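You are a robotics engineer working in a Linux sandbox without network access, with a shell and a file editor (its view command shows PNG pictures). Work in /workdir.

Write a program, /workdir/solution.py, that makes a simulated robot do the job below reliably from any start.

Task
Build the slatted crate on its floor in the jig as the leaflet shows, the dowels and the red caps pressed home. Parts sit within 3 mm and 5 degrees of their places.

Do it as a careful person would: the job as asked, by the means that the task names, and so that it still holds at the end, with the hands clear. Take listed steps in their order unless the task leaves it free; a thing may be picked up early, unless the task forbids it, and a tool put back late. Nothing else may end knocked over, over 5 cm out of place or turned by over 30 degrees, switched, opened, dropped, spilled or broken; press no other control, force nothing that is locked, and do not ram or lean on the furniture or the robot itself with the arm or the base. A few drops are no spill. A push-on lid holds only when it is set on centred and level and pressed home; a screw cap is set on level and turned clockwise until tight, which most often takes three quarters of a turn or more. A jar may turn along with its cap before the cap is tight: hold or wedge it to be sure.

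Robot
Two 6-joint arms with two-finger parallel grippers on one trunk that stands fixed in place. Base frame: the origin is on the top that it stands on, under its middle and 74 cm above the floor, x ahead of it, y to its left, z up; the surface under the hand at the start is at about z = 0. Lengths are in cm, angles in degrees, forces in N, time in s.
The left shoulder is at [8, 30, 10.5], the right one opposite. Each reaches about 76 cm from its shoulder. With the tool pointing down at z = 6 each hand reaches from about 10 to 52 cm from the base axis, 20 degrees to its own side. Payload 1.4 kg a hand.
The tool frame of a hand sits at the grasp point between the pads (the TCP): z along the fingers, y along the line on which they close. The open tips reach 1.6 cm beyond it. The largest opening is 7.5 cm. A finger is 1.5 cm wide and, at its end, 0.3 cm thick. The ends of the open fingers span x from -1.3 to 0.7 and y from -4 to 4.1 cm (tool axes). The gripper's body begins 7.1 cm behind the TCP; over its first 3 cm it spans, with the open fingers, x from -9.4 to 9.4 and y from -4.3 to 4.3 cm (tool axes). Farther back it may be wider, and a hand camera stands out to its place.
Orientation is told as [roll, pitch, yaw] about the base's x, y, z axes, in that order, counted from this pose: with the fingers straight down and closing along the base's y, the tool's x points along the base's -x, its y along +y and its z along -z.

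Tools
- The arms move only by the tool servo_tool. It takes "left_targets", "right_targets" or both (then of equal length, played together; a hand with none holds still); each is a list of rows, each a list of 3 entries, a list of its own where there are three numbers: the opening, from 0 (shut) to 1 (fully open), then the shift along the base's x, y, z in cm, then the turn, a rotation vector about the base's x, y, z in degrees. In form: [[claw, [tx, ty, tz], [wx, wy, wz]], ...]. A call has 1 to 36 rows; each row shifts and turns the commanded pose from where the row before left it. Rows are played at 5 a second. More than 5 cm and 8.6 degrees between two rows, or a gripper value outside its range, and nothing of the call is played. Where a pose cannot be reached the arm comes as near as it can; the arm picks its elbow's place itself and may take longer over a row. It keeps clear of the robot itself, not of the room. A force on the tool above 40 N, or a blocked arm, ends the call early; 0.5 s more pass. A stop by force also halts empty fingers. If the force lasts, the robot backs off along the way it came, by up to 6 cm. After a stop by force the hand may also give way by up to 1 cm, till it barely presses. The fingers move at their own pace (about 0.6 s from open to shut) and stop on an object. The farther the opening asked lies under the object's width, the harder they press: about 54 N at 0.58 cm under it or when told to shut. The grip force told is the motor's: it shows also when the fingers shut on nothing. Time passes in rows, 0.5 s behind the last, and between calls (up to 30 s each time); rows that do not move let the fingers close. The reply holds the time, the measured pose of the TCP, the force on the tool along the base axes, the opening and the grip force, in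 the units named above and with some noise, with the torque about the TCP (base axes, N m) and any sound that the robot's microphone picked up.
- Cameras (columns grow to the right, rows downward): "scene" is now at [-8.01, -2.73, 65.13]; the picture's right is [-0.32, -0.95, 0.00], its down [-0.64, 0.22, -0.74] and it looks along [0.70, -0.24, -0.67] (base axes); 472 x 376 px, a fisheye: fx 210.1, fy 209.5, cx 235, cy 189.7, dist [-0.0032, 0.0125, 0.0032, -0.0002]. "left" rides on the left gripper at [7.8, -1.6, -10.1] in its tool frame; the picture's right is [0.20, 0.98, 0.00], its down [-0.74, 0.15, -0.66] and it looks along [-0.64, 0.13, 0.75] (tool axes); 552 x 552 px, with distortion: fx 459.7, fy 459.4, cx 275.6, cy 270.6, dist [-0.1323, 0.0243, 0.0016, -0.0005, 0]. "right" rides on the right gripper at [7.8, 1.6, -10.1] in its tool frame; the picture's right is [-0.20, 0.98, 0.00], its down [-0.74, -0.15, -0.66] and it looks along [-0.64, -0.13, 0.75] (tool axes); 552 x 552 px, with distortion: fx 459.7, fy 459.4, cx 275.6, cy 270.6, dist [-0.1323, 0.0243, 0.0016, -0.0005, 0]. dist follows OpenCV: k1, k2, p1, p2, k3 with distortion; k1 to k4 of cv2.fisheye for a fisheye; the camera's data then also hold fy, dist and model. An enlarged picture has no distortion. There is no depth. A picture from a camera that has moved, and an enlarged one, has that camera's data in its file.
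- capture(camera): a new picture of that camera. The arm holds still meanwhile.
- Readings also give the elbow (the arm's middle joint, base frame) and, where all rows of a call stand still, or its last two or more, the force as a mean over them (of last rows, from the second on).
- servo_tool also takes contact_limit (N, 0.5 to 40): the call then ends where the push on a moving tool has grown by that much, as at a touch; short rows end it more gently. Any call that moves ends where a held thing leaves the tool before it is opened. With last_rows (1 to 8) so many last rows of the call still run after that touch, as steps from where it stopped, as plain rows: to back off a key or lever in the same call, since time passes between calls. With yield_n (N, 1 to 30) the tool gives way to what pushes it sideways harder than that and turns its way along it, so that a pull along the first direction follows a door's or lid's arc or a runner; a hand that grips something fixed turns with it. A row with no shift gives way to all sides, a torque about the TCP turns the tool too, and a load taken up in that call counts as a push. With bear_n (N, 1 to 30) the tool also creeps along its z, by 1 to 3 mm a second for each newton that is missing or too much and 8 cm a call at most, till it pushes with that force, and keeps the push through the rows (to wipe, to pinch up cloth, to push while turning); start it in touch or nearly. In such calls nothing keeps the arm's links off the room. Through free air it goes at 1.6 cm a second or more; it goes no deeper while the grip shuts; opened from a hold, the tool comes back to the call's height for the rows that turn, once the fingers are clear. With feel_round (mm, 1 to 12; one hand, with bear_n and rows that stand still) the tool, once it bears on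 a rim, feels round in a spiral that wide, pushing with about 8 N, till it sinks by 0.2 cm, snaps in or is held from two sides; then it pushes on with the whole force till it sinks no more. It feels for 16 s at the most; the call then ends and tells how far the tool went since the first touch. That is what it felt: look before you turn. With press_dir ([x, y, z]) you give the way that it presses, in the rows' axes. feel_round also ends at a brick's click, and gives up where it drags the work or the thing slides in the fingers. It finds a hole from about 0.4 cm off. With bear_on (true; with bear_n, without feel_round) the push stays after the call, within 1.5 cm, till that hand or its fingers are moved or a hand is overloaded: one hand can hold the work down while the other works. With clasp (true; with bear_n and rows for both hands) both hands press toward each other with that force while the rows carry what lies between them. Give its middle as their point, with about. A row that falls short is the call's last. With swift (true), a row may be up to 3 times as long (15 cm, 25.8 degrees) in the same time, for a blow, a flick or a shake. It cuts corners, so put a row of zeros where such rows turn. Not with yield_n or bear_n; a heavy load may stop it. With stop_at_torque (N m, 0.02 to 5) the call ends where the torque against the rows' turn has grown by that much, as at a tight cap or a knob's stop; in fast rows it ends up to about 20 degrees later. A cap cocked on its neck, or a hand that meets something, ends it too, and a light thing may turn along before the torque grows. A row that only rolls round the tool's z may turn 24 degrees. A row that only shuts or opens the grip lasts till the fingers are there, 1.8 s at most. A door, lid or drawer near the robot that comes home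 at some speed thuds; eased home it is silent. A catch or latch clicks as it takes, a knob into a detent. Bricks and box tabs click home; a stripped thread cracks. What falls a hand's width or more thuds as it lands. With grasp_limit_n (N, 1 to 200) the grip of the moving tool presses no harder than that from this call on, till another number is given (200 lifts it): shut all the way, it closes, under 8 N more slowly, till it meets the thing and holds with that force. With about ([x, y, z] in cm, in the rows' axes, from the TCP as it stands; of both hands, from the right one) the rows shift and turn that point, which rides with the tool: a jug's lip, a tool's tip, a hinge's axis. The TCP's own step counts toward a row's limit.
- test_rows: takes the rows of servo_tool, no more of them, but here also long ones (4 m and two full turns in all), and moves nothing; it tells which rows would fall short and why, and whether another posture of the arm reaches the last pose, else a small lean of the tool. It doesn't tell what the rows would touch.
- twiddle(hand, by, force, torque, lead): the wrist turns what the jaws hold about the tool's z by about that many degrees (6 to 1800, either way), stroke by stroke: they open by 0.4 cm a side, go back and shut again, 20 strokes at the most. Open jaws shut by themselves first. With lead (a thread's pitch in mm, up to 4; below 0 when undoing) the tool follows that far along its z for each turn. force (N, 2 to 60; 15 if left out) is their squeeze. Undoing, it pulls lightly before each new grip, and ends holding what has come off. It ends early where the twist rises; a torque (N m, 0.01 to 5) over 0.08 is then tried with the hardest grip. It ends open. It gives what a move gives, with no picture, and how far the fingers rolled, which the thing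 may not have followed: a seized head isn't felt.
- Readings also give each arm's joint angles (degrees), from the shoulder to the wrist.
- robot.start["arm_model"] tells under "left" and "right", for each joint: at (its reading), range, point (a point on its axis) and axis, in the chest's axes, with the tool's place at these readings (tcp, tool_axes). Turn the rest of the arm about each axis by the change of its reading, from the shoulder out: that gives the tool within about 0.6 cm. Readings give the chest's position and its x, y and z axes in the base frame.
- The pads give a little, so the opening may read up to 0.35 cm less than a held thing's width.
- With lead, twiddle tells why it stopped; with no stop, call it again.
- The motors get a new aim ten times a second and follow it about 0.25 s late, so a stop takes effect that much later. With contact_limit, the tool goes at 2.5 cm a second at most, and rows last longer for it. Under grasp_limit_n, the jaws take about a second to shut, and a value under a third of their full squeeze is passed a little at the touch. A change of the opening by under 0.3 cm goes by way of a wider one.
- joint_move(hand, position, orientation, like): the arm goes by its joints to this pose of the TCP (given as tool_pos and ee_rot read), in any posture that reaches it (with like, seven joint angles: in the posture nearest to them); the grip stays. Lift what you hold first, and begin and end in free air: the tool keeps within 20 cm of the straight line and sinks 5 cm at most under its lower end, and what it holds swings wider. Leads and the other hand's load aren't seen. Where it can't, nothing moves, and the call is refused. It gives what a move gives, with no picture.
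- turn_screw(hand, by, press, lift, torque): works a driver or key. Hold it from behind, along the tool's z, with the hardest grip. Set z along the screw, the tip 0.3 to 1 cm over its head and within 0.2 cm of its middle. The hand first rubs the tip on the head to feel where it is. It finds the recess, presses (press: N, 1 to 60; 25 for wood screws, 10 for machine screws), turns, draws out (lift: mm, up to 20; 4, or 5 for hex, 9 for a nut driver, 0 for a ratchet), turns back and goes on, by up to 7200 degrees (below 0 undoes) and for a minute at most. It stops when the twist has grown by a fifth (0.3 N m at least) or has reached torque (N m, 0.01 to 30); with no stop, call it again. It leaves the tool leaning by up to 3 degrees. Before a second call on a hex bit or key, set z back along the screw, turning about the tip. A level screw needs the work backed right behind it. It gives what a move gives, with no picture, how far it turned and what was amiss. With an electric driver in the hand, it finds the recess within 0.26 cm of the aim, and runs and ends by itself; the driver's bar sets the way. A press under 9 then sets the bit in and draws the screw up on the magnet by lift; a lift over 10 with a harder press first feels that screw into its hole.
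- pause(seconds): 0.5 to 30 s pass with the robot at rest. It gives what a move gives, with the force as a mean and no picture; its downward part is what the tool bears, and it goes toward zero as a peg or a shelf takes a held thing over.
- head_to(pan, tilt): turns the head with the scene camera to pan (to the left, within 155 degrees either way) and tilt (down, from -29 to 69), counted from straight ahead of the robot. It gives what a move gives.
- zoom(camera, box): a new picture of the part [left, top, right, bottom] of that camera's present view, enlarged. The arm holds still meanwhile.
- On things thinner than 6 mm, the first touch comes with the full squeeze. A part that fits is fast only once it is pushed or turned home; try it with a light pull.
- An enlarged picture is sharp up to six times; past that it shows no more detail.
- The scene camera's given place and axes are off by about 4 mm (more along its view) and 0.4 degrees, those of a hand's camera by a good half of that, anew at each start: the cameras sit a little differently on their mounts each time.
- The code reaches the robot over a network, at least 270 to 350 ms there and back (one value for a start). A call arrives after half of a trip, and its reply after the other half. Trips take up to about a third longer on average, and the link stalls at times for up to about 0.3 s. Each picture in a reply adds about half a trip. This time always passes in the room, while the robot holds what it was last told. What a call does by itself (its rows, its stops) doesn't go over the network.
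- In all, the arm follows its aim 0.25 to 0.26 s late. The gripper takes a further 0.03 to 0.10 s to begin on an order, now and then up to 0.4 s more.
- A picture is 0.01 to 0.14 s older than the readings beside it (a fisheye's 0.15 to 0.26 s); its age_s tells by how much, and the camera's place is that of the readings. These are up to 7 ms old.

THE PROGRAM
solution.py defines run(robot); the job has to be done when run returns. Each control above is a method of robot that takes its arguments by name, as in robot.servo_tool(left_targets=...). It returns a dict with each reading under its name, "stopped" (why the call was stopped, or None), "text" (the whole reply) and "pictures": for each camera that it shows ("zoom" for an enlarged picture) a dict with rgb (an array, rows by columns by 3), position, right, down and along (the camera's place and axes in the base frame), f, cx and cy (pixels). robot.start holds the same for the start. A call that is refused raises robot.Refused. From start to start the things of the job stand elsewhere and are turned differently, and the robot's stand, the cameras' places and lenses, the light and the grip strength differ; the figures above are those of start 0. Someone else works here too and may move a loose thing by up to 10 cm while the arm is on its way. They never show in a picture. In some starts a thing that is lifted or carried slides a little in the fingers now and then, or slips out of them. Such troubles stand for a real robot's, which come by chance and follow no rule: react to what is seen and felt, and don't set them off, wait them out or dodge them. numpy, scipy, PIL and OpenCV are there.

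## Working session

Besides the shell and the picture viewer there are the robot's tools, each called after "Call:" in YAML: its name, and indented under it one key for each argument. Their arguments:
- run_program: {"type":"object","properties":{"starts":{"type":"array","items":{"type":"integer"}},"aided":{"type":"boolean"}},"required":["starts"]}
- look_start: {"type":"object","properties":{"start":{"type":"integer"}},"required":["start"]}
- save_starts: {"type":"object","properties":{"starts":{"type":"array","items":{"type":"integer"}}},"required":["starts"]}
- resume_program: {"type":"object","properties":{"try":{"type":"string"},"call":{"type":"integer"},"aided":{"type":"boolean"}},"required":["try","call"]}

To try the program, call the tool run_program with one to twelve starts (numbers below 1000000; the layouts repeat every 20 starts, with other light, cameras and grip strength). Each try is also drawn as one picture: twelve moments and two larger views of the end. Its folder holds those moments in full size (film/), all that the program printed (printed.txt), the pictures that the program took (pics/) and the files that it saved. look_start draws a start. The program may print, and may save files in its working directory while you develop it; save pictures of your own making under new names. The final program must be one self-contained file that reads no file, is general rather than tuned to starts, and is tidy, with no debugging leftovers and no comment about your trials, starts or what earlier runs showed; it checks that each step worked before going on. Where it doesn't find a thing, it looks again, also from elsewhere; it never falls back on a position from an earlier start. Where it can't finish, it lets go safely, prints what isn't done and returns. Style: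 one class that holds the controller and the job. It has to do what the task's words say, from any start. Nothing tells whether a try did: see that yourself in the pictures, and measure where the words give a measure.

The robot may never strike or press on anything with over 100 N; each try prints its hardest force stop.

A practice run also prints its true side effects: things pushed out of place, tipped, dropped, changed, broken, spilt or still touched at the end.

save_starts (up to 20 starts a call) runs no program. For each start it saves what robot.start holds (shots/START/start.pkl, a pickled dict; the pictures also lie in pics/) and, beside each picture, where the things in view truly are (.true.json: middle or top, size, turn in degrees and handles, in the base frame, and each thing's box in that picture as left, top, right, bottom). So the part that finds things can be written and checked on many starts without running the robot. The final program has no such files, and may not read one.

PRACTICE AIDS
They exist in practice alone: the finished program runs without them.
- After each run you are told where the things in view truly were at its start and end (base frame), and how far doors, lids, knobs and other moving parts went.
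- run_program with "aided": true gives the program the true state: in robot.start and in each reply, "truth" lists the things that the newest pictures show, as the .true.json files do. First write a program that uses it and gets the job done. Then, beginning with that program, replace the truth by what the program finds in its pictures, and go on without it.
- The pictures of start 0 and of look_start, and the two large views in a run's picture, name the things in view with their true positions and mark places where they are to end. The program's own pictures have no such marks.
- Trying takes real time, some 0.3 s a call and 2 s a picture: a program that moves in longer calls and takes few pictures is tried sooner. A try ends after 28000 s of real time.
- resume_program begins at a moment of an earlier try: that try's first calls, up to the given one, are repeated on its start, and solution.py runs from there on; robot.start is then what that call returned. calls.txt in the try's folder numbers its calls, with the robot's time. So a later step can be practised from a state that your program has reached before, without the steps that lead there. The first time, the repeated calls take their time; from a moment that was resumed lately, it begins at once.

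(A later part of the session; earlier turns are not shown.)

```bash
cd /workdir && cat src/o_mend.py src/p_job.py
```

```text
    # ------------------------------------------------------------ mending what went wrong

    def free_hands(self):
        """Takes both hands clear of the work. A part that is started in its place stays there; another stays held."""
        for arm in self.arms.values():
            thing = arm.load
            if thing and thing.fitted:
                self.leave(arm)
            elif thing and arm.gap < arm.width - 0.5:
                print(f"A {thing.shape.label} slipped from the {arm.hand} hand.")
                self.attach(thing, None, self.where(thing), 0, 0)
                arm.load, thing.missed, thing.sockets = None, LOST, {}
            elif thing:
                arm.doubts += 1
                self.raise_load(arm)
                continue
            if arm.opening == 0:
                self.set_fingers(arm, arm.gap + 1.0)
            if self.room(arm, self.true_joints(arm), arm.gap, self.obstacles()) < 0.9:
                self.withdraw(arm)

    def check_crate(self):
        """Makes sure that the crate stands where it stood, if need be with the empty hands out of the view."""
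        for _ in range(2):
            view = self.scene_view(self.on_floor(6 * EZ), 16)
            seen = [self.sight(view, part, 0.35) for part in self.things if part.fitted]
            if seen.count(False) < 2 + 3 * sum(map(bool, seen)):
                return
            for arm in self.arms.values():
                if not arm.load:
                    self.park(arm)
        raise RuntimeError("the crate has left its place in the jig")

    def raise_load(self, arm):
        """Lifts the load straight up until it is clear of everything."""
        balls, path = self.obstacles(), [self.true_joints(arm)]
        while self.room(arm, path[-1], arm.gap, balls, arm.load) < 0.7 and len(path) < 32:
            q = joints_for(arm, shifted(self.where(arm), 0.4 * len(path) * EZ))
            if q is None:
                break
            path.append(eased(arm, q))
        self.follow(arm, path, learn=0)
        sockets, arm.load.sockets = arm.load.sockets, {}
        self.disturb(sockets.values(), 1.5 * DEG)

    def plan_drag(self, arm, bar, end):
        """The cost and the tool's track for drawing a bar toward an arm with the shut fingertips in one hole."""
        hole, balls = carry(self.where(bar), (end * bar.shape.reach, 0, SLAT_THICK / 2 - 0.3)), self.obstacles(bar)
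        taken = KDTree(np.r_[balls[balls[:, 2] < 4, :2], self.unsafe[:, :2]])
        outward, options = heading(hole - FOOT[arm.hand]), []
        for aside, length, pitch in itertools.product(range(-45, 46, 15), (10, 7, 5), (10, 20, 30, 36, 41, 45, 48)):
            way = -length * hinge(2, outward + aside * DEG)[:3, 0]
            swept = np.linspace(hole + np.outer(np.linspace(0.3, 1.2, 8), way), self.where(bar)[:3, 3] + way / 3, 5)
            room = taken.query(swept[..., :2])[0].min()
            T = aimed(ORIGIN, outward, pitch * DEG)
            T = shifted(T, hole - carry(T, (0.65, 0, 1.65)))
            track = [shifted(T, shift) for shift in (1.8 * EZ, ORIGIN, way / 2, way, way + 3 * EZ)]
            shoved = max(0.0, -end * unit(way) @ self.where(bar)[:3, 0])
            options.append((abs(aside) / 40 + pitch / 30 - length / 4 + 3 * shoved + max(0.0, 3.5 - room), track))
        for cost, track in sorted(options, key=lambda entry: entry[0]):
            if all(self.posture(arm, T, [0.0], balls) is not None for T in track):
                return cost, track
        return np.inf, None

    def drag_nearer(self, parts):
        """Draws a bar that no grasp reaches over the table, after which it has to be looked for."""
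        bars = [part for part in parts if part.shape.reach and not is_fallen(part.shape, self.where(part))]
        plans = [(*self.plan_drag(arm, bar, end), arm, bar)
                 for bar, arm, end in itertools.product(bars, self.arms.values(), (1, -1))]
        _, track, arm, bar = min(plans, key=lambda plan: plan[0], default=[None] * 4)
        if track is not None:
            self.say("drag", arm.hand, track[1][:3, 3], track[-2][:3, 3], joints_for(arm, track[1]) / DEG)  #DEV
            self.make_way(arm, [joints_for(arm, T) for T in track])
            self.travel(arm, joints_for(arm, track[0]), 0.0)
            change = self.check_lying(arm, bar, self.where(bar))
            bar.missed = LOST
            for T in track[1:]:
                self.glide(arm, change @ T, 0.5, learn=0)

    def find_lost(self, place):
        """Looks once for each part that isn't where it was, and again for one that this place can't do without."""
        for thing in [thing for thing in self.things if thing.missed >= LOST]:
            self.lost.append(Record(kind=thing.shape.name, last=self.where(thing), searches=0))
            if thing.fitted:
                self.unassign(thing)
            self.forget(thing)
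        for lost in self.lost:
            if not lost.searches or lost.kind == place.kind and not (place.part or self.loose(place.kind)):
                lost.searches += 1
                if self.locate(lost.kind, lost.last, 12 + 6 * min(lost.searches, 4)):
                    self.lost = [other for other in self.lost if other is not lost]
        for part in self.loose(place.kind):
            if not (place.part or part.parent) and self.is_started(place, part):
                self.attach(part, self.floor, self.where(part), 0.1, DEG)
                self.assign(place, part)

    def is_in_the_way(self, part):
        """Whether a loose part reaches over the crate's floor."""
        points = carry(inverse(self.floor.T) @ self.where(part), part.shape.balls[:, :3])
        return (np.abs(points[:, :2]) < (8.5, 12.5)).all(1).any()

    def locate(self, kind, last, spread):
        """Finds a part again near its last known pose, however it lies now, by pictures from several sides."""
        centre, clutter = last[:3, 3] * [1, 1, 0], self.clutter
        covered = KDTree(np.r_[self.unsafe[:, :2], clutter[:, :2]])
        self.clutter = np.r_[clutter, balls_at(centre + lattice((-20, -20, 3), (20, 20, 3), 4), 2.8)]
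        try:
            for arm in self.arms.values():
                self.park(arm)
            views = [self.study(self.scene_view(centre, spread + 8))]
            guesses = self.guess_poses(kind, centre, spread, views, covered)
            for attempt in range(6):
                aim = guesses[attempt // 2 % len(guesses)][0][:3, 3] if guesses and attempt % 3 != 1 else centre
                arms = [arm for arm in self.nearest_arms(aim) if not arm.load]
                arm = arms[attempt // 3 % len(arms)]
                self.park(self.arms[OTHER[arm.hand]])
                area = aim * [1, 1, 0] + lattice((-10, -10, 2), (10, 10, 2), 5)
                if self.post(arm, area, (26, 33, 42), (40, 55, 70), heading(aim - views[-1].T[:3, 3]) + attempt / 3):
                    views.append(self.study(self.hand_view(arm)))
                    guesses = self.guess_poses(kind, centre, spread, views, covered)
                    if self.enter_best(kind, sum(guesses, [last]), views):
                        return True
            return False
        finally:
            self.clutter = clutter

    def guess_poses(self, kind, centre, spread, views, covered):
        """Sets of poses in which a part would explain holes, or patches of its colour, that nothing known explains."""
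        shape, solids, chart = SHAPES[kind], self.solids(0.2), new_chart()
        for view in views:
            add_to_chart(chart, view, [solids])
        flat = [[T] for name, T in chart_bars(chart) + chart_caps(chart)
                if name == kind and size(T[:3, 3] - centre) < spread and covered.query(T[:2, 3])[0] > 0.7]
        low = centre + (-spread - 8, -spread - 8, 0.5)
        points = low + 0.5 * np.stack(np.mgrid[:4 * spread + 32, :4 * spread + 32, :28], -1)
        from_furniture = KDTree(self.furniture[:, :2]).query(points[:, :, 0, :2])[0][..., None]
        in_reach = points[..., 2] < np.maximum(4.2, 22 - 1.5 * from_furniture)
        votes = np.full(in_reach.shape, -2.0 * len(views))
        votes[in_reach] = sum(colour_votes(view, shape.colour, points[in_reach], solids, covered) for view in views)
        votes -= points[..., 2] / 30
        return flat[:2] + [poses_along(shape, low + 0.5 * middle, axis) for middle, axis in likely_axes(votes, shape)]

    def enter_best(self, kind, guesses, views):
        """Enters a part at the guess whose outline fits best in the newest hand picture and the scene's."""
        shape, trials = SHAPES[kind], []
        for T in guesses:
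            with self.supposing():
                thing = self.new_thing(kind, T, 0.4, (9 * DEG, 2.5 * DEG, 2.5 * DEG) if shape.reach else 4 * DEG)
                fits = [self.sight(view, thing, 0.4) for view in (views[-1], views[0])]
            if fits[0] and fits[1] is not False and (fits[1] or len(views) > 2):
                trials.append((sum((fit.hits - 0.45).sum() for fit in fits if fit), thing.T))
        for worth, T in sorted(trials, key=lambda trial: -trial[0]):
            gap = clearance(self.solids(0.0), carry_balls(T, shape.balls))
            self.say("  located", kind, worth, T[:3, 3], T[:3, 0], T[:3, 2], gap)  #DEV
            rests = -1.05 < gap < 1.0 or kind == "dowel" and gap < 0 and abs(T[2, 2]) > 0.99
            if worth > (18 if shape.reach else 7) and rests and carry(T, shape.hull)[:, 2].min() > -0.33:
                thing = self.new_thing(kind, tidied(shape, T), 0.15, DEG)
                self.sight(views[-1], thing)
                self.sight(views[0], thing)
                return True
        return False

    # ------------------------------------------------------------ fitting the parts
    # A place takes one kind of part at its sockets. The part meets the work at the level `mouth` and ends at `level`.

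    def on_floor(self, point):
        return carry(self.floor.T, point)

    def mouth(self, socket):
        """Where the next part meets the work at a socket: at the top of its dowel, if it has one."""
        if socket in self.dowels:
            return carry(self.where(self.dowels[socket]), DOWEL_LENGTH * EZ)
        return self.on_floor(SOCKETS[socket])

    def seat(self, place, part=None):
        """The pose in which a part ends in a place; of those that are alike, the one nearest to how it is turned."""
        shape, T = SHAPES[place.kind], self.where(part)
        points = self.on_floor(SOCKETS[place.sockets] + place.level * EZ)
        if shape.reach:
            return bar_pose(shape, *points, math.copysign(1, (points[0] - points[1]) @ T[:3, 0]))
        return upright(T, points[0])

    def off_seat(self, place, part):
        """How far each corner of a part is from where it is to end."""
        return carry(self.where(part) - self.seat(place, part), part.shape.hull)

    def is_started(self, place, part):
        """Whether a part is past the mouths of a place."""
        return (np.abs(self.off_seat(place, part)).max(0) < (0.8, 0.8, place.mouth - place.level - 0.2)).all()

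    def sockets_by_end(self, place, part):
        along = carry(inverse(self.where(part)), self.on_floor(SOCKETS[place.sockets]))[:, 0]
        return dict(zip(np.copysign(1, along), place.sockets))

    def assign(self, place, part):
        place.part, part.place, part.fitted, part.pressed = part, place, True, False
        if place.kind == "dowel":
            self.dowels[place.sockets[0]] = part
        else:
            part.sockets = self.sockets_by_end(place, part)

    def unassign(self, part):
        self.attach(part, None, self.where(part), 0.1, DEG)
        self.dowels = {socket: dowel for socket, dowel in self.dowels.items() if dowel is not part}
        part.place.part, part.fitted, part.sockets = None, False, {}

    def disturb(self, sockets, lean):
        """After a touch the floor may have shifted, and the dowels, these most, lean otherwise with all on them."""
        self.loosen(self.floor, (0.03, 0.03, 0), (0, 0, 0.15 * DEG))
        for socket, dowel in self.dowels.items():
            if dowel.parent is self.floor:
                self.loosen(dowel, 0, (EX + EY) * (lean if socket in sockets else lean / 2))
        for part in self.things:
            if part.sockets and part.parent is self.floor:
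                self.loosen(part, (0.3, 0.3, 0), (0, 0, 2 * DEG))
            for end, socket in part.sockets.items():
                self.tie(part, end * part.shape.reach * EX, self.dowels[socket])

    def watch(self, arm):
        """Sees the load and the work under it with every camera that is in place."""
        load = arm.load
        if load.sockets:
            self.disturb(load.sockets.values(), 0.8 * DEG)
        own = self.study(self.check_load(arm), load)
        views = self.outside_views(arm)
        seen = [self.sight(self.study(view, load), load, 0.35) for view in views]
        self.say("    v load", [fit and round(fit.support, 2) for fit in seen])  #DEV
        if best_support(seen) < 0.5:
            self.find_in_hand(arm, views + [own])

    def bring(self, arm, goal, points):
        """Carries the load to a pose over its goal, which it returns; the other hand comes to watch these points."""
        track = self.plan_place(arm, arm.load.shape, inverse(arm.load.T), goal, self.obstacles(), 0.4)[1]
        self.study(self.scene_view(self.on_floor(6 * EZ), 16))
        self.carry_to(arm, track)
        around = (points[:, None] + lattice((-1.2, -1.2, -2.5), (1.2, 1.2, 2.5), 2.5)).reshape(-1, 3)
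        self.post(self.arms[OTHER[arm.hand]], around, (24, 30, 37, 46), (12, 22, 34), heading(points.mean(0) + 9 * EX))
        self.loosen_load(arm, 0.1, DEG)
        self.watch(arm)
        return track[0]

    def line_up(self, arm, wanted, point):
        """Steers and watches in turn until the load has the pose wanted(), with most care for one point of it."""
        load, slant = arm.load, (0.9 if arm.load.shape.reach > 8 else 1.3) * DEG
        for attempt in range(6):
            step = as_step(inverse(self.where(load)) @ wanted())
            if size(step[:3]) > 0.6 or size(step[3:]) > slant:
                self.glide(arm, wanted() @ inverse(load.T), 0.5)
            self.settle(arm, carry(load.T, point), carry(wanted(), point))
            self.say("  settled", (carry(self.where(load), point) - carry(wanted(), point)) * 10)  #DEV
            self.watch(arm)
            miss = carry(self.where(load), point) - carry(wanted(), point)
            tilt = turn_vector((inverse(self.where(load)) @ wanted())[:3, :3])
            self.say("  line_up", miss * 10, tilt / DEG)  #DEV
            if max(size(miss * [1, 1, 0.4]) / 0.15, size(tilt) / (1.3 * slant)) < 1 + attempt / 6:
                self.settle(arm, carry(load.T, point), carry(wanted(), point), 0.055)
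                return
        raise RuntimeError(f"the {load.shape.label} won't line up")

    def feed(self, arm, point, target):
        """Feeds a point of the load down to a target just below; True if nothing held it back."""
        grasped, aim = carry(arm.load.T, point), target
        for _ in range(3):
            self.nudge(arm, grasped, aim, 0)
            behind = (carry(self.where(arm), grasped) - target)[2]
            self.say("  feed", (carry(self.where(arm), grasped) - target) * 10, self.reading[arm.hand + "_wrist_force"])  #DEV
            if behind < 0.15 or self.reading[arm.hand + "_wrist_force"][2] > 9:
                break
            aim = aim - min(behind, 0.2) * EZ
        return behind < 0.22

    def insert(self, arm, socket, point, posed):
        """Gets a point of the load past the mouth at a socket; posed(p) is the load's pose with that point at p."""
        load = arm.load
        for aside in ASIDES:
            self.line_up(arm, lambda: posed(self.mouth(socket) + aside + HOVER * EZ), point)
            free = self.feed(arm, point, self.mouth(socket) + aside - BITE * EZ)
            self.disturb([socket], 0.5 * DEG)
            self.loosen_load(arm, 0.04, 1.5 * DEG)
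            if load.sockets or not free:
                self.watch(arm)
            else:
                self.study(self.check_load(arm), load)
            if free and self.has_entered(load, point, socket):
                return
            here = carry(self.where(load), point)
            self.nudge(arm, carry(load.T, point), np.r_[here[:2], self.mouth(socket)[2] + HOVER + 0.1], 0)
            self.disturb([socket], DEG)
            self.loosen_load(arm, 0.1, 2 * DEG)
            self.watch(arm)
        raise RuntimeError(f"the {load.shape.label} won't go in")

    def has_entered(self, part, point, socket):
        miss = carry(self.where(part), point) - self.mouth(socket)
        self.say("  entered", socket, miss * 10)  #DEV
        return miss[2] < -0.21 and size(miss[:2]) < 0.6

    def thread(self, arm, place, roll):
        """Gets the tops of two dowels into the holes of the held bar, one end after the other."""
        bar, sockets = arm.load, self.sockets_by_end(place, arm.load)

        def hole(end):
            return np.array([end * bar.shape.reach, 0, -SLAT_THICK / 2])

        def tilted(end, p, rise):
            return bar_pose(bar.shape, p, self.mouth(sockets[-end]) + rise * EZ, end, roll)

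        def ease(end):
            q = joints_for(arm, tilted(end, self.mouth(sockets[end]) + HOVER * EZ, RAISED) @ inverse(bar.T))
            return -9 if q is None else min(joint_room(arm, q), 6 * DEG) - carry(bar.T, hole(end))[0] * 1e-4

        first = max(sockets, key=ease)
        for end, rise in ((first, RAISED), (-first, -BITE - 0.1)):
            self.insert(arm, sockets[end], hole(end), lambda p: tilted(end, p, rise))
            bar.sockets[end] = sockets[end]
        if not self.has_entered(bar, hole(first), sockets[first]):
            raise RuntimeError(f"the {bar.shape.label} came off its first dowel")

    def deliver(self, place):
        """Fetches a part and gets it started in its place; returns the arm that holds it.

        The holes' play lets a bar be started a little rolled, where the wrist is near its stop.
        """
        shape, depth = SHAPES[place.kind], place.mouth - place.level
        rolls = (0, -2.5, 2.5, -4.5, 4.5, -6.5, 6.5) if shape.reach else (0,)
        goal = [((roll / 2.7) ** 2, descent(T @ hinge(0, roll * DEG), depth + 1.2, max(depth - 2, 0.15)))
                for T in alike(shape, self.seat(place)) for roll in rolls]
        arm = self.fetch(place.kind, goal)
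        T = self.bring(arm, goal, self.on_floor(SOCKETS[place.sockets] + place.mouth * EZ))
        if shape.reach:
            self.thread(arm, place, math.asin(T[2, 1]))
        else:
            self.insert(arm, place.sockets[0], ORIGIN, lambda p: upright(self.where(arm.load), p))
        self.assign(place, arm.load)
        return arm

    def let_down(self, arm):
        """Sets two dowels upright by the bar on them, and lowers it as far as there is room for the hand."""
        bar, balls = arm.load, self.obstacles()
        rise = max(min(self.off_seat(bar.place, bar)[:, 2].mean(), bar.place.mouth - bar.place.level - 1), 0.1)
        seated = self.seat(bar.place, bar) @ inverse(bar.T)
        self.glide(arm, shifted(seated, rise * EZ), 0.3, learn=0)
        while rise > 0.5 and self.posture(arm, shifted(seated, (rise - 0.5) * EZ), (2.4, 3.4), balls, 0.4) is not None:
            rise -= 0.5
        self.glide(arm, shifted(seated, rise * EZ), 0.6, learn=0)
        self.say("  let down", round(rise, 1), (self.where(arm) - shifted(seated, rise * EZ))[:3, 3] * 10, self.reading[arm.hand + "_wrist_force"])  #DEV

    def press(self, arm):
        """Slides the load down, then pushes harder and harder, each joint giving its share, until it snaps in."""
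        way = self.off_seat(arm.load.place, arm.load)[:, 2].mean() - SNAP_TRAVEL - 0.05
        if way > 0.15:
            self.glide(arm, shifted(self.where(arm), -way * EZ), 0.25, learn=0)
        start, links = arm.q, link_poses(arm.told, arm.q)
        lever = levers(arm, links, links[6][:3, 3])
        sinking = joints_for(arm.told, shifted(links[6], -0.1 * EZ)) - start
        rest, lag = start, FRICTION_LAG * np.clip(sinking / (0.1 * DEG), -1, 1)
        for force in (12, 17, 21, 25, 29, 33, 37):
            self.play(arm, [tool_pose(arm.told, rest + lag + force * lever / STIFFNESS)])
            sunk = links[6][2, 3] - tool_pose(arm.told, arm.q)[2, 3]
            rest = start + sinking * sunk / 0.1
            self.say("  press", force, self.snapped, round(way, 2), (tool_pose(arm.told, arm.q) - links[6])[:3, 3] * 10, self.reading[arm.hand + "_wrist_force"])  #DEV
            arm.load.pressed = force > 30
            if self.snapped or sunk > 1.5:
                break
        self.play(arm, [tool_pose(arm.told, rest)])

    def set_upright(self, arm):
        """Swings a dowel about its foot, by itself or by its cap, until it stands upright."""
        part = arm.load
        self.disturb(part.place.sockets, DEG * len(part.sockets))
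        self.loosen_load(arm, 0.15, 2 * DEG)
        self.watch(arm)
        foot = self.on_floor(SOCKETS[part.place.sockets[0]] - DOWEL_DEPTH * EZ)
        grasped = carry(part.T, carry(inverse(part.T), EZ) * EZ)
        stem = carry(self.where(arm), grasped) - foot
        self.say("  upright", stem[:2] * 10)  #DEV
        if size(stem[:2]) > 0.1:
            swing = pose(turn(np.cross(unit(stem), EZ)), foot)
            self.glide(arm, swing @ shifted(self.where(arm), -foot), 0.3, learn=0)
        self.settle(arm, grasped, foot + size(stem) * EZ, 0.07)

    def leave(self, arm):
        """Lets go of a fitted part, which is then expected in its seat, and takes the hand away."""
        part, place = arm.load, arm.load.place
        rise = 0 if self.snapped or part.shape.reach else max(self.off_seat(place, part)[:, 2].mean(), SNAP_TRAVEL)
        parent, T = self.floor, self.seat(place, part)
        if place.kind == "cap":
            parent = self.dowels[place.sockets[0]]
            T = self.where(parent) @ pose(p=(DOWEL_LENGTH - CAP_DEPTH) * EZ)
        self.release(arm, parent, shifted(T, rise * EZ), (0.03, 0.03, 0.25 if rise else 0.02), 0.002)
        self.withdraw(arm)
        self.disturb(place.sockets, 1.3 * DEG)

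    def drive_home(self, arm, regripped=False):
        """Takes the fitted load to its seat and lets go; a first hold that is too slanted is no good for pressing."""
        if arm.load.shape.reach:
            self.let_down(arm)
        else:
            if regripped or abs(math.asin(-self.where(arm)[2, 0]) - PRESS_PITCH) < 13 * DEG:
                self.press(arm)
            self.set_upright(arm)
        self.leave(arm)

    def regrip(self, part):
        plan = self.plan_fetch([part])
        if plan is None:
            raise RuntimeError(f"the {part.shape.label} can't be reached in its place")
        return self.pick(plan)

    def is_home(self, place):
        """Whether a part that was let go was heard to snap in, or is seen down in its seat after any due press."""
        part = place.part
        views = [self.study(self.scene_view(self.on_floor(6 * EZ), 16), part)]
        views += [self.study(self.hand_view(arm), part) for arm in self.arms.values() if not self.is_parked(arm)]
        seen = [self.sight(view, part, 0.3) for view in views]
        there = any(seen) or False not in seen
        if part.shape.reach and (False in seen or best_support(seen) < 0.5):
            there = self.find_on_dowels(part, views)
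        off = self.off_seat(place, part)
        self.say("  home", [fit and round(fit.support, 2) for fit in seen], off.min(0) * 10, off.max(0) * 10)  #DEV
        if not (self.snapped or there and self.is_started(place, part)):
            self.unassign(part)
            part.missed = 0 if there else LOST
            raise RuntimeError(f"the {part.shape.label} isn't in its place")
        if not (self.snapped or off[:, 2].max() < (0.35 if part.shape.reach else 0.15 if part.pressed else -np.inf)):
            return False
        level = np.array([0.002, 0.002, 1]) if part.shape.reach else 1
        self.pin(part, self.floor, inverse(self.floor.T) @ self.seat(place, part), (9, 9, 0.02), level)
        return True

    def find_on_dowels(self, bar, views):
        """Finds by these pictures how high each end of a bar hangs on its dowel; False if they don't show it."""
        seat, reach = self.seat(bar.place, bar), bar.shape.reach

        def suppose(rises):
            T = shifted(seat, np.mean(rises) * EZ) @ hinge(1, (rises[0] - rises[1]) / (2 * reach))
            self.attach(bar, self.floor, T, 0.2, 1.5 * DEG)
            self.loosen(bar, 0, 4 * DEG * EX)

        pairs = itertools.product(np.arange(0, bar.place.mouth - bar.place.level + 0.7, 0.7), repeat=2)
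        hurdles = {rises: 0.33 if any(rises) else 0.25 for rises in pairs if np.ptp(rises) < reach / 2.2}
        return self.adopt_likeliest(bar, views, suppose, hurdles)

    def fit(self, place):
        """Fits a part in its place, or goes on from where a setback left that."""
        if any(arm.shunned for arm in self.arms.values()):
            self.check_crate()
        self.find_lost(place)
        if place.part is None:
            self.drive_home(self.deliver(place))
        if not self.is_home(place):
            self.drive_home(self.regrip(place.part), regripped=True)
            if not self.is_home(place):
                raise RuntimeError(f"the {place.part.shape.label} won't go home")

    def leaning_places(self):
        """Sees from two sides whether the crate stands upright; if not, the cap that is farthest off is to be redone."""
        tops = self.on_floor(SOCKETS + DOWEL_TOP * EZ)
        for arm in self.nearest_arms(tops.mean(0)):
            if self.post(arm, np.r_[tops, self.on_floor(SOCKETS)], (28, 35, 44), (30, 45, 60), 0.0):
                self.study(self.hand_view(arm))
        self.study(self.scene_view(self.on_floor(6 * EZ), 16))
        caps = [part for part in self.things if part.shape.name == "cap"]
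        leans = [size(self.off_seat(cap.place, cap).mean(0)[:2]) for cap in caps]
        self.say("  square", *(self.off_seat(cap.place, cap).mean(0) * 10 for cap in caps))  #DEV
        worst = caps[np.argmax(leans)]
        worst.pressed = False
        return [worst.place] if max(leans) > 0.26 else []

    # ------------------------------------------------------------ the job

    def persist(self, step, *arguments):
        """Takes a step. After a setback it frees the hands and tries again, shunning the posture that it was in."""
        for arm in self.arms.values():
            arm.shunned = []
        for attempt in range(TRIES):
            try:
                if attempt:
                    self.free_hands()
                return step(*arguments)
            except SETBACKS as setback:
                self.setback(setback)  #DEV
                print(f"Setback: {setback}.")
                if self.attempt:
                    self.attempt[0].shunned.append(self.attempt[1])
                self.attempt = None
                if attempt == TRIES - 1:
                    raise

    def assemble(self):
        """Follows the leaflet. The dowels farthest from the arm by the rack come first."""
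        for dowel in self.loose("dowel")[:1]:
            foot = FOOT[self.nearest_arms(self.where(dowel)[:3, 3])[0].hand]
            self.todo.sort(key=lambda place: (place.kind == "dowel") * -size(self.seat(place)[:3, 3] - foot))
        for _ in range(4):
            while self.todo:
                with suppress(*SETBACKS):
                    self.persist(self.rake_out)
                self.snapped = False
                self.persist(self.fit, self.todo[0])
                self.todo.pop(0)
            self.todo = self.persist(self.leaning_places)
            if not self.todo:
                return
        raise RuntimeError("the crate leans")

    def stand_back(self):
        """Puts down what a hand still holds, and parks both arms."""
        self.free_hands()
        self.set_down_loads()
        for arm in self.arms.values():
            self.park(arm)

    def build(self):
        try:
            self.survey()
            self.assemble()
            print("The crate is built.")
        except SETBACKS as setback:
            left = [SHAPES[place.kind].label for place in self.todo] or ["the last look at the crate"]
            print(f"Stopped because {setback}. Not done: {', '.join(left)}.")
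        try:
            self.persist(self.stand_back)
        except SETBACKS as setback:
            print(f"Not done: taking the hands clear, because {setback}.")


def run(robot):
    CrateBuilder(robot).build()
```

```bash
cd /workdir && cat src/e_grips.py src/l_move.py
```

```text
# ---------------------------------------------------------------- ways to hold the parts
# A hold is the pose of the tool in the frame of the part.

TIP_CLEARANCE = 0.3
PRESS_PITCH = 10.4 * DEG                                          # a push straight down then runs through the wrist
PITCHES = np.array([-25, -15, -5, 3, 10, 15, 20, 25, 30, 35, 40]) * DEG
SLIGHT_LEANS = [(-6, 0), (6, 0)]                                  # the tool's roll and skew against a bar, in degrees
STEEP_LEANS = SLIGHT_LEANS + [(-12, 0), (12, 0)]
ALL_LEANS = STEEP_LEANS + [(-17, 0), (17, 0), *itertools.product((-10, -5, 0, 5, 10), (-32, -20, 20, 32))]
RAKES = [(5, 2.0), (10, 2.0), (15, 1.7), (22, 1.1), (30, 0.8),    # a slat's tilt, and how far its end passes a cap
         (5, 1.2), (12, 1.2), (5, 0.6), (12, 0.6), (22, 0.6)]


def skimming(T, gap, level):
    """The tool pose moved up or down until its lowest fingertip is just clear of a level."""
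    return shifted(T, (level + TIP_CLEARANCE - carry(T, gripper("left", gap).tips)[:, 2].min()) * EZ)


def middle_of(shape):
    return (shape.hull.min(0) + shape.hull.max(0)) / 2


def is_fallen(shape, T):
    """Whether a part in this pose lies on its side or on its head."""
    return T[2, 2] < (abs(T[2, 1]) if shape.reach else 0.7)


def is_sideways(hold):
    """Whether the fingers are on a part's top and underside, as is no good for fitting it."""
    return abs(hold[2, 1]) > 0.7


def width_in(shape, hold):
    return round(np.ptp(shape.hull[:, 2 if is_sideways(hold) else 1]), 1)


def holds(shape, T):
    """The holds of a part that lies in this pose, each with its cost, the best first."""
    found = fallen_holds(shape, T) if is_fallen(shape, T) else upright_holds(shape)
    return sorted(found, key=lambda entry: entry[0])


def upright_holds(shape):
    for pitch in np.r_[PITCHES, np.array([46, 53, 60]) * DEG] if shape.name == "dowel" else PITCHES:
        cost = abs(pitch - PRESS_PITCH) / (20 * DEG)
        if shape.name == "dowel":
            for extra, height in ((0, 8.2), (0.7, 10.3)):
                yield 2 * min(cost, 0.75 + cost / 4) + extra, aimed((0, 0, height), 0, pitch)
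        elif shape.name == "cap":
            yield 2 * cost, skimming(aimed((-math.sin(pitch), 0, 0), 0, pitch), 2.4, 0.1)
        else:
            for along in np.arange(-shape.reach, shape.reach + 1, 2):
                T = aimed((along - math.sin(pitch), 0, 0), 0, pitch)
                yield cost + (along / 3.5) ** 2, skimming(T, 2.4, -SLAT_THICK / 2)


def fallen_holds(shape, T):
    """Holds from above on a fallen part. They cost the less, the more they come from its top."""
    if shape.reach:
        length, up = EX, max((EY, -EY, -EZ), key=lambda axis: T[2, :3] @ axis)
    elif T[2, 2] < -0.7:
        length, up = EX, -EZ
    else:
        length, up = EZ, unit(T[2, :3] * [1, 1, 0])
    for way, pitch in itertools.product((length, -length), np.r_[-40 * DEG, -33 * DEG, PITCHES]):
        lying = pose(np.array([way, np.cross(up, way), up]).T, middle_of(shape))
        half = carry(inverse(lying), shape.hull).max(0)
        for along in {"dowel": (-4.2, -2.5, 0, 2.5, 4.2), "cap": (0,)}.get(shape.name, (-2.5, 0, 2.5)):
            tool = aimed((along - math.sin(pitch), 0, 0), 0, pitch)
            hold = lying @ skimming(tool, 2.4, -half[2] - 0.22 * (shape.name == "dowel"))
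            if shape.name == "dowel":
                yield 5 - abs(along) / 2 + 2 * hold[2, 2] * np.sign(along * way[2]), hold
            else:
                yield 3 + abs(along) / 3 + 3 * hold[2, 2] + abs(pitch - PRESS_PITCH) / 2, hold


def alike(shape, T):
    """The poses in which a part, with the same side up, looks as in this one."""
    count = 2 if shape.reach else 24
    return [T @ hinge(2, 2 * math.pi * k / count) for k in range(count)]


def turned_over(shape, T):
    return T @ hinge(0, math.pi, 2 * middle_of(shape))


def grasps(shape, T, hold, leans):
    """Tool poses, with their costs, from which the fingers close to about this hold.

    A bar may be taken with the tool rolled or skewed, which reaches farther but holds it less surely.
    """
    poses = [T] if is_fallen(shape, T) and T[2, 2] > -0.7 else alike(shape, T)
    found = [(0.0, U @ hold) for U in poses]
    if is_fallen(shape, T):
        length = T[:3, 0 if shape.reach else 2]
        pads = carry(T @ hold, EZ)
        level = carry(T @ hold, gripper("left", 2.4).tips)[:, 2].min() - TIP_CLEARANCE
        for roll in (-16, -8, 8, 16):
            tool = pose(turn(length * roll * DEG), pads) @ shifted(T @ hold, -pads)
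            found.append((abs(roll) / 6, skimming(tool, width_in(shape, hold) + 1.2, level)))
    elif shape.reach:
        for U, (roll, skew) in itertools.product(poses, leans):
            lean = hinge(2, skew * DEG, hold[:3, 3] + hold[:3, 2]) @ hinge(0, roll * DEG)
            level = -SLAT_THICK / 2 - abs(roll) / 150
            tool = skimming(lean @ pose(hold[:3, :3], -hold[:3, 2]), 7.0 if skew else 3.6, level)
            found.append((abs(roll) / 4 + abs(skew) / 6, U @ tool))
    return found


def letting_go(shape, hold):
    """The pose over the table's origin in which to let go of a part: as upright as the hand's bulk allows."""
    axis, body = unit(np.cross(EZ, hold[:3, 2])), gripper("left", width_in(shape, hold) + 1.0)
    if shape.reach:
        axis = np.sign(axis) * (np.abs(axis) == np.abs(axis).max())
    poses = [pose(turn(axis * tilt * DEG)) for tilt in range(0, 180, 3)]
    for T in [hinge(1, 90 * DEG) @ hinge(2, -heading(hold[:3, 2]))] if shape.name == "dowel" else poses:
        level = min(carry(T, shape.hull)[:, 2].min(), carry(T @ hold, body.tips)[:, 2].min())
        if carry(T @ hold, body.bulges)[:, 2].min() > level + 0.6 + 4 * (1 - T[2, 2]).clip(0, 0.2):
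            break
    return shifted(T, -carry(T, middle_of(shape)) * [1, 1, 0] - level * EZ)


def strain(arm, q):
    """The cost of a posture near the joints' stops, with a stretched elbow or with a twisted wrist."""
    return (max(0.0, 1.6 - joint_room(arm, q) / (5 * DEG)) + max(0.0, 3.2 - q[2] / (20 * DEG))
            + abs(q[4] - math.pi / 2) + abs(q[5]) / 2)


def bar_pose(shape, here, there, end, roll=0.0):
    """The pose of a bar whose hole at this end opens underneath at here, the other toward there."""
    x = unit(here - there) * end
    y = unit(np.cross(EZ, x))
    R = turn(roll * x) @ np.array([x, y, np.cross(x, y)]).T
    return pose(R, here - R @ (end * shape.reach, 0, -SLAT_THICK / 2))


def descent(T, *rises):
    """The track that comes straight down toward a pose, through these heights over it."""
    return [shifted(T, rise * EZ) for rise in rises]


def stroke(shape, start, end, side, tilt, overhang):
    """The track of a slat, one end raised, whose side pushes a cap over the table from start to end."""
    way = unit(end - start)
    T = hinge(2, heading(way) - side * math.pi / 2) @ hinge(1, -tilt)
    corner = carry(T, (-shape.reach - 2, side * SLAT_HALF_WIDTH, -SLAT_THICK / 2))
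    T = shifted(T, overhang * side * np.cross(EZ, way) - CAP_RADIUS * way + 0.35 * EZ - corner)
    behind = start - 0.9 * way
    return [shifted(T, p) for p in (behind + 3 * EZ, *np.linspace(behind, end, 4), end - 1.5 * way + 2.5 * EZ)]


def upright(T, p):
    """The pose at p that differs least from T while its z axis points up."""
    axis = np.cross(T[:3, 2], EZ)
    return pose(turn(unit(axis) * math.atan2(size(axis), T[2, 2])) @ T[:3, :3], p)
    # ------------------------------------------------------------ moving the arms

    def ask(self, control, **arguments):
        try:
            reply = getattr(self.robot, control)(**arguments)
        except self.robot.Refused as refusal:
            raise RuntimeError(f"{control} was refused: {refusal}") from None
        if "left_tool_pos" in reply:
            self.reading = reply
        heard = str(reply.get("heard"))
        self.snapped = (self.snapped or "snap" in heard) and "pop" not in heard
        return reply

    def read_arm(self, arm):
        q = joints_for(arm.told, self.told_pose(arm.hand))
        self.note_joints(arm, np.delete(self.reading[arm.hand + "_joint angles"], 2) * DEG if q is None else q)
        arm.gap = self.reading[arm.hand + "_finger_gap"]

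    def play(self, arm, commands, back_off=True):
        """Sends commanded poses as rows. A call that is cut short is a setback; from a limit the arm backs off."""
        commands = [T for A, B in zip([arm.command] + commands, commands) for T in straight(A, B, 4.9, 8.4 * DEG)]
        for first in range(0, len(commands), 36):
            poses = [arm.command] + commands[first:first + 36]
            rows = [servo_row(arm.opening, A, B) for A, B in zip(poses, poses[1:])]
            reply = self.ask("servo_tool", **{arm.hand + "_targets": rows})
            self.read_arm(arm)
            arm.command = poses[-1]
            if reply["stopped"] or "approached as far" in reply["text"]:
                arm.command = self.told_pose(arm.hand)
                if back_off and not reply["stopped"]:
                    reached = np.argmin([size((T - arm.command)[:3, 3]) for T in poses])
                    self.play(arm, poses[max(reached - 1, 0)::-1][:3], back_off=False)
                raise RuntimeError(f"the {arm.hand} arm stopped ({reply['stopped'] or 'out of reach'})")

    def allows(self, arm, T, gap, spare=0.0):
        """Whether the robot lets the tool take a pose, with this much to spare; near its own body it is asked."""
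        links = body_poses(arm, joints_for(arm, T))
        solid = np.r_[placed(gripper(arm.hand, gap).solid, links[6]), arm_solid(links)[3:]]
        if min(clearance(solid, stand_balls()), clearance(solid[:-3], own_balls(links)[:-3])) > 4.5:
            return True
        inward = min(((foot - T[:3, 3]) * [1, 1, 0] for foot in FOOT.values()), key=size)
        q = joints_for(arm, shifted(T, spare * unit(inward) - 0.3 * EZ))
        if q is None:
            return False
        row = servo_row(gap, arm.command, tool_pose(arm.told, q - arm.offset))
        answer = self.ask("test_rows", **{arm.hand + "_targets": [row]})["text"]
        in_the_way = "the other arm" in answer and not self.is_parked(self.arms[OTHER[arm.hand]])
        return in_the_way or "no clear posture" not in answer

    def set_fingers(self, arm, opening):
        arm.opening = min(opening, FULL_GAP)
        self.play(arm, [arm.command] * 2)

    def follow(self, arm, path, learn=0.3):
        """Goes through true joint angles, one set a row, and learns this share of what the tool misses at the end.

        A moving joint is led by its play and friction. One that rests is held in the middle of both.
        """
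        last, sense, commands = self.true_joints(arm), np.zeros(6), []
        for q in path:
            going = np.abs(q - last) > LEAST_STEP
            sense, last = np.where(going, np.sign(q - last), sense), np.where(going, q, last)
            aim = within_stops(arm.told, q - self.error_map(arm, q, sense) @ self.state[arm.at], 0.7 * DEG)
            commands.append(tool_pose(arm.told, aim + FRICTION_LAG * sense))
        self.play(arm, commands + 2 * commands[-1:])
        self.moves.append((arm.hand, len(path), learn, self.n, sense, aim, aim + FRICTION_LAG * sense, arm.q))  #DEV
        links = link_poses(arm.told, arm.q)
        H = np.linalg.inv(twist_map(inverse(links[6])) @ joint_twists(arm, links))[sense != 0] * COMMAND_SPREAD
        miss = H.T @ np.linalg.solve(H @ H.T + (0.03 * DEG) ** 2 * np.eye(len(H)), (arm.q - aim)[sense != 0])
        arm.command = arm.command @ small(learn * COMMAND_SPREAD * miss / max(1, size(miss) / 4))

    def glide(self, arm, T, pace=1.0, learn=0.3):
        """Moves the tool straight to a pose, by about this many cm a row, easing in at the end."""
        poses = straight(self.where(arm), T, pace, 3 * pace * DEG)
        if len(poses) > 1 and pace > 0.5:
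            poses[-1:] = straight(poses[-2], T, pace / 2.5)
        path = [joints_for(arm, U) for U in poses]
        if any(q is None or joint_room(arm, q) < -2.5 * DEG for q in path):
            raise RuntimeError(f"the {arm.hand} arm can't get there")
        self.follow(arm, [eased(arm, q) for q in path], learn)

    def nudge(self, arm, point, target, learn=0.4):
        """Takes a point of the tool frame to a target close by. The soft wrist rests; the stiff joints do it."""
        q = self.true_joints(arm)
        rows = int(size(target - carry(self.where(arm), point)) / 0.3) + 1
        self.follow(arm, np.linspace(q, reaching(arm, q, point, target), rows + 1)[1:], learn)

    def settle(self, arm, point, target, tolerance=0.045):
        for _ in range(5):
            if size((target - carry(self.where(arm), point)) * [1, 1, 0.4]) < tolerance:
                break
            self.nudge(arm, point, target)

    def travel(self, arm, goal, opening=None):
        """Goes to joint angles by a path that is clear of everything, if need be after parking the other arm."""
        opening = arm.opening if opening is None else opening
        self.make_way(arm, [goal])
        for margin, guesses in ((2.0, 15), (1.4, 30), (1.3, 60), (0.7, 100)):
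            if guesses > 30 and goal is not PARKED:
                self.park(self.arms[OTHER[arm.hand]])
            stations = self.route(arm, goal, arm.gap if arm.load else max(arm.gap, opening), margin, guesses)
            if stations is not None:
                return self.go_along(arm, stations, opening)
        raise RuntimeError(f"there is no clear path for the {arm.hand} arm")

    def go_along(self, arm, stations, opening):
        """Goes from one set of joint angles to the next, slowly at the bends."""
        path = np.concatenate([*np.linspace(stations[:-1], stations[1:], 30, endpoint=False, axis=1), stations[-1:]])
        poses = np.array([tool_pose(arm, q) for q in path])
        steps = np.array([as_step(inverse(A) @ B) for A, B in zip(poses, poses[1:])])
        rows = np.maximum(size(steps[:, :3]) / 3.8, size(steps[:, 3:]) / (6.5 * DEG)) * (1.25 if arm.load else 1)
        passed = np.r_[0, np.cumsum(rows)]
        from_bend = np.abs(passed[1:, None] - rows[:, None] / 2 - passed[::30]).min(1)
        clock = np.r_[0, np.cumsum(rows / np.clip(np.sqrt(from_bend / 2), 0.12, 1))]
        ticks = np.linspace(0, clock[-1], int(clock[-1]) + 2)[1:]
        arm.opening = opening
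        self.follow(arm, np.array([np.interp(ticks, clock, angles) for angles in path.T]).T)

    def park(self, arm):
        if not self.is_parked(arm):
            self.travel(arm, PARKED)

    def is_parked(self, arm):
        return size(self.true_joints(arm) - PARKED) < 8 * DEG

    def make_way(self, arm, postures):
        """Parks the other arm if it would be close to this one in any of these postures."""
        other = self.arms[OTHER[arm.hand]]
        balls = arm_balls(other, body_poses(other, self.true_joints(other)))
        for q in postures:
            links = body_poses(arm, q)
            solid = [arm_solid(links), placed(gripper(arm.hand, FULL_GAP).solid, links[6])]
            solid += [placed(arm.load.shape.solid, links[6] @ arm.load.T)] if arm.load else []
            if clearance(np.concatenate(solid), balls) < 3:
                self.park(other)
                break

    # ------------------------------------------------------------ room to move

    def obstacles(self, *without):
        """Balls on everything that stands on the table, but for these things and what the hands hold."""
        standing = [thing for thing in self.things
                    if not any(thing is other for other in (*without, *(arm.load for arm in self.arms.values())))]
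        parts = [carry_balls(self.where(thing), thing.shape.balls) for thing in standing]
        return np.concatenate(parts + [self.furniture, self.clutter])

    def room(self, arm, q, gap, balls, load=None):
        """The least clearance of an arm and its load; parts far from the fingertips count as bigger."""
        links = body_poses(arm, q)
        tool, body = links[6], gripper(arm.hand, round(gap, 1))
        own = np.r_[own_balls(links), self.parked_balls[OTHER[arm.hand]]]
        offset = balls[:, :3] - carry(tool, (0, 0, -7))
        distance = np.sqrt(np.einsum("ij,ij->i", offset, offset)) - balls[:, 3]
        solid = placed(np.r_[body.solid[:6], grown(body.solid[6:], 0.3)], tool)
        gaps = [carry(tool, body.tips)[:, 2].min() + 0.2, carry(tool, body.bulges)[:, 2].min() - 0.4,
                clearance(solid, np.r_[own, balls[distance < 15]]),
                clearance(arm_solid(links)[2:], balls[(balls[:, 2] > 7.5) & (distance < 45)]) - 0.6]
        if load is not None:
            gaps += [carry(tool @ load.T, load.shape.hull)[:, 2].min() + 0.5,
                     clearance(placed(load.shape.solid, tool @ load.T), np.r_[own, balls[distance < 26]])]
        return min(gaps)

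    def posture(self, arm, T, gaps, balls, margin=0.3, load=None):
        """The joint angles for a tool pose, if it is in reach and clear with the fingers at each of these gaps."""
        q = joints_for(arm, T)
        if q is None or joint_room(arm, q) < 2.5 * DEG or any(self.room(arm, q, g, balls, load) < margin for g in gaps):
            return None
        return q

    def route(self, arm, goal, gap, margin, guesses):
        """Joint angles to pass through on the shortest clear way; near its ends less room will do."""
        other = self.arms[OTHER[arm.hand]]
        balls = arm_balls(other, body_poses(other, self.true_joints(other))) + [0, 0, 0, 1]
        balls, start = np.r_[self.obstacles(), balls], self.true_joints(arm)
        ends = [(q, self.room(arm, q, gap, balls, arm.load) - 0.2) for q in (start, goal)]

        def spare_room(q):
            wanted = min([margin] + [room + 0.07 * size((q - end) * JOINT_REACH) for end, room in ends])
            return self.room(arm, q, gap, balls, arm.load) - wanted

        def clear(a, b):
            length, gone = size((b - a) * JOINT_REACH), 0.0
            while gone < length:
                spare = spare_room(a + (b - a) * gone / length)
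                if spare < 0:
                    return False
                gone += 0.7 + 0.7 * min(spare, 3)
            return True

        mix = self.chance.uniform(-0.2, 1.2, (guesses, 1)).clip(0, 1)
        guessed = start + mix * (goal - start) + self.chance.normal((0, -12, -10, 5, 0, 0), 14, (guesses, 6)) * DEG
        between = within_stops(arm, np.r_[start + DETOURS, goal + DETOURS, guessed], 3 * DEG)
        nodes = np.array([start, goal] + [q for q in between if spare_room(q) > 0])
        lengths, checked = size((nodes[:, None] - nodes) * JOINT_REACH) + 8, set()
        while True:
            distance, onward = dijkstra(lengths, indices=1, return_predecessors=True)
            if np.isinf(distance[0]):
                return None
            way = [0]
            while way[-1] != 1:
                way.append(onward[way[-1]])
            for a, b in zip(way, way[1:]):
                if (a, b) not in checked and not clear(nodes[a], nodes[b]):
                    lengths[a, b] = lengths[b, a] = 0
                    break
                checked.add((a, b))
            else:
                return nodes[way]
```

```bash
cd /workdir && ls runs | tail -30 && cat L.sh && cat c66.py && cat src/z_dev.py
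```

```text
024_start408
024_start414
025_start315
026_start315
027_start500
027_start501
027_start502
027_start503
027_start504
027_start506
027_start507
027_start509
027_start510
027_start512
027_start516
027_start519
028_start501
029_start501
030_start601
030_start603
030_start604
030_start606
030_start608
030_start609
030_start611
030_start612
030_start614
030_start615
030_start618
030_start619
# L.sh RUN from to [maxlines] ; V=1 shows views
awk -v a=$2 -v b=$3 '$1>=a && $1<=b' runs/$1/log.txt | grep -v "in reach\|would fall" | sed 's/np.float64//g' | if [ -n "$V" ]; then cat; else grep -v "  v [0-9]"; fi | cut -c1-${W:-150} | head -${4:-40}
# where the slat's low end was at the bottom of each rake's descent, and how far it pivoted
from c44 import *
import re,glob
np.set_printoptions(precision=1,suppress=True,linewidth=200)
for run in sorted(glob.glob('runs/024*')+glob.glob('runs/027*')):
    txt=open(run+'/log.txt').read().split('\n'); L=pickle.load(open(run+'/log.pkl','rb')); V=pickle.load(open(run+'/views.pkl','rb'))
    for i,l in enumerate(txt):
        m=re.match(r'(\d+) rake \d+ t',l)
        if m: cp=int(m.group(1)); hand=[x for x in txt[i:] if ' pick ' in x][0].split()[2]
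        m=re.match(r'(\d+)   rake \S+ \[([^\]]*)\]',l)
        if not m: continue
        n=int(m.group(1)); cap=np.array(m.group(2).split(),float); d=state(f'{run}/state{cp}.pkl'); arm=d.arms[hand]
        z=[x[0] for x in L[n:] if x[1]=='zoom'][0]
        def tool(k):
            d.reading=[x[3] for x in L[:k+1] if 'left_tool_pos' in x[3]][-1]; d.read_arm(arm); return d.where(arm)
        def held(vs):
            for v in vs:
                if v[2]!=hand: continue
                W=at(d,run[5:],v[0]).T; F=[W@f[1] for f in v[3] if f[0] in('long','green') and f[4]]; F=[T for T in F if size(T[:3,3]-tool(v[0])[:3,3])<12 and T[2,3]>2]
                if F: return inverse(tool(v[0]))@F[-1]
        s=[x[0] for x in L[z:] if x[1]=='servo_tool'][0]
        A=held([v for v in V if n<v[0]<s][::-1]); B=held([v for v in V if s<v[0]<s+9])
        if A is None: continue
        T=tool(s)@A; C=carry(T,np.array([(x,y,-.8) for x in(-12,12) for y in(-1.2,1.2)])); C=C[np.argsort(C[:,2])[:2]]
        sol=placed(SHAPES['long'].solid,T)
        o=''
        if B is not None: o=carry(tool(s)@B,SHAPES['long'].hull)[:,2].min().round(1)
        print(run[5:],n,hand,'cap',cap,'low corners rel foot',(C-FOOT['left' if cap[1]>0 else 'right']).round(1).tolist(),'gap to cap',round(clearance(sol,np.array([[*cap[:2],1.6,1.2]])),1),'low after',o,'F',L[s][3][hand+'_wrist_force'])


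import pickle, time, traceback, os, sys
KIND={'long drilled slat':'long','short drilled slat':'short','green slat':'green','crate handle':'handle','corner dowel':'dowel','dowel cap':'cap'}
RESUME=None
STOP_AFTER=99
TIME_CAP=3000
_print=print
def print(*a,**k):
    if not str(a[0]).startswith('Setback'): _print(*a,**k)
class Dev(CrateBuilder):
    def __init__(self,robot,out='log.txt'):
        self.n=0; self.log=[]; self.moves=[]; self.views=[]; self.out=open(out,'w') if isinstance(out,str) else out; self.t0=time.time(); self.truth=None; self.npic=0
        self.log.append((0,'start',{},self.strip(robot.start),None)); self.robot=robot
        if not RESUME: super().__init__(robot)
    def strip(self,r):
        r=dict(r); r['pictures']={c:{k:v for k,v in p.items() if k!='rgb'} for c,p in r.get('pictures',{}).items()}; return r
    def say(self,*a):
        with np.printoptions(precision=1,suppress=True,linewidth=220): print(self.n,*a,file=self.out); self.out.flush()
    def ask(self,control,**kw):
        r=super().ask(control,**kw); self.n+=1; self.log.append((self.n,control,kw,self.strip(r),None)); self.npic+=len(r.get('pictures',{}))
        if r.get('pictures'): self.truth=r.get('truth')
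        if r.get('time_s',0)-self.log[0][3]['time_s']>TIME_CAP: raise KeyboardInterrupt
        extra=[l for l in r['text'].split('\n') if l and not l.startswith(('left_','right_','time_s','chest','head pan','left joints allow','right joints allow','taken','stops so far')) and 'times; it has' not in l]
        if extra: self.say('   !',extra)
        return r
    def adopt(self,picture,camera):
        v=super().adopt(picture,camera); v.n=self.n; v.truth=self.truth; v.name=camera.parent.hand or 'scene'; self.views.append((self.n,self.npic-1,v.name,v.fits)); return v
    def errors(self,truth):
        o=[]; E={}
        for t in self.things:
            c=carry(self.where(t),(t.shape.hull.min(0)+t.shape.hull.max(0))/2); C=[c-x['centre'] for x in truth or [] if KIND.get(x['name'])==t.shape.name]
            if C and size(min(C,key=size))<2.5: E[id(t)]=(t,min(C,key=size))
        return E
    def study(self,view,*done):
        super().study(view,*done); E=self.errors(view.truth); ix={id(t):i for i,t in enumerate(self.things)}
        self.say('    v',view.n,view.name[0],' '.join(f"{t.shape.name[0]}{ix.get(id(t),'?')}:{f.support*100:.0f}"+(f"/{f.surprise:.0f}" if f.surprise>8 else '')+('' if s else f'X{len(f.marks)}') for t,Y,f,s in view.fits),'|',' '.join(f"{t.shape.name[0]}{ix[id(t)]}{np.round(e*10).astype(int).tolist()}".replace(' ','') for t,e in E.values() if t.parent is not None and (t.parent.hand or not t.shape.reach)))
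        return view
    def snapshot(self):
        d={k:v for k,v in self.__dict__.items() if k not in('robot','out','log','moves','views','t0','n','npic','truth','survey')}
        d['reading']=self.strip(self.reading); d['cache']={}; d['chart']=None; d['album']=[]
        w=self.head.wide_view; self.head.wide_view=Record(**{**w.__dict__,'rgb':np.zeros(w.rgb.shape[:2]+(0,)),'cache':{}})
        S=[t.shape for t in self.things]
        for t in self.things: t.shape=t.shape.name
        s=pickle.dumps(d); self.head.wide_view=w
        for t,x in zip(self.things,S): t.shape=x
        return s
    def restore(self,s):
        d=pickle.loads(s); self.__dict__.update(d)
        for t in self.things: t.shape=SHAPES[t.shape]
        for a in self.arms.values(): a.__dict__.setdefault('doubts',0)
        if self.furniture[0,3]==1.1: self.furniture=np.r_[stand_balls(),self.furniture[186:]]
        self.parked_balls={hand:own_balls(link_poses(arm.told,PARKED)) for hand,arm in self.arms.items()}
        if self.todo and isinstance(self.todo[0],tuple):
            for a in self.arms.values(): a.told.offset=0; a.offset=self.true_joints(a)-a.q; a.__dict__.setdefault('shunned',[]); a.__dict__.setdefault('width',0)
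            self.lost=[]; self.snapped=False; self.attempt=None; P=leaflet(); n=20-len(self.todo); self.todo=P[n:]
            for t in self.things: t.sockets={}; t.place=None
            for p in P[:n]: self.assign(p,min((t for t in self.things if t.shape.name==p.kind),key=lambda t:np.abs(self.off_seat(p,t)).max()))
    def save(self):
        pickle.dump(self.log,open('log.pkl','wb')); pickle.dump(self.moves,open('moves.pkl','wb'))
        pickle.dump([(n,k,c,[(t.shape.name,Y@small(f.step),f.marks[:,:3].astype(np.float32),f.hits.astype(np.float16),s,Y) for t,Y,f,s in F]) for n,k,c,F in self.views],open('views.pkl','wb'))
    def setback(self,e):
        self.say('SETBACK',e,'@',' '.join(x.name for x in traceback.extract_tb(e.__traceback__)[1:] if x.name!='g')); self.checkpoint(); self.save()
    def checkpoint(self):
        open(f'state{self.n}.pkl','wb').write(self.snapshot())
def _wrap(name,fmt=None,cp=False):
    f=getattr(CrateBuilder,name)
    def g(self,*a,**k):
        if cp:
            self.checkpoint()
            if name!='rake' and 20-len(self.todo)>=STOP_AFTER: raise KeyboardInterrupt
        if fmt: self.say(name,*fmt(self,*a))
        t=time.time(); r=f(self,*a,**k)
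        if not fmt and time.time()-t>4: self.say('   slow',name,round(time.time()-t))
        return r
    g.__name__=name; setattr(Dev,name,g)
for _n in ('fit','leaning_places'): _wrap(_n,lambda s,*a:([(p.kind,p.sockets,round(p.level,1)) for p in a],'=== t',s.reading['time_s'],'real',round(time.time()-s.t0)),True)
_wrap('pick',lambda s,p,*a:(p.arm.hand,p.thing.shape.name,s.where(p.thing)[:3,3],'cost',round(p.cost,1),'gap',p.gap,'at',(inverse(s.where(p.thing))@p.grasp)[:3,3],'pitch/roll',np.degrees(np.arcsin(-p.grasp[2,:2])),'q',np.round(joints_for(p.arm,p.grasp)/DEG)))
for _n in ('set_down','insert'): _wrap(_n,lambda s,a,*r:(a.hand,))
_wrap('rake',lambda s,c,g,p:(len(g),'t',s.reading['time_s']),True)
_wrap('locate',lambda s,k,T,r:(k,T[:3,3]))
for _n in ('route','plan_rake','plan_fetch','viewpoint','guess_poses','enter_best'): _wrap(_n)
def run(robot):
    d=Dev(robot); msg='done'
    try:
        if RESUME:
            import base64,zlib; d.restore(zlib.decompress(base64.b64decode(RESUME))); d.survey=lambda:None; d.build()
        else: d.build()
    except BaseException as e: d.say(traceback.format_exc()); msg='FAIL '+repr(e)
    finally: d.save()
    print(msg,'calls',d.n,'pics',d.npic,'real',round(time.time()-d.t0),'cpu',round(time.process_time()),'left',len(getattr(d,'todo',[])))
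```

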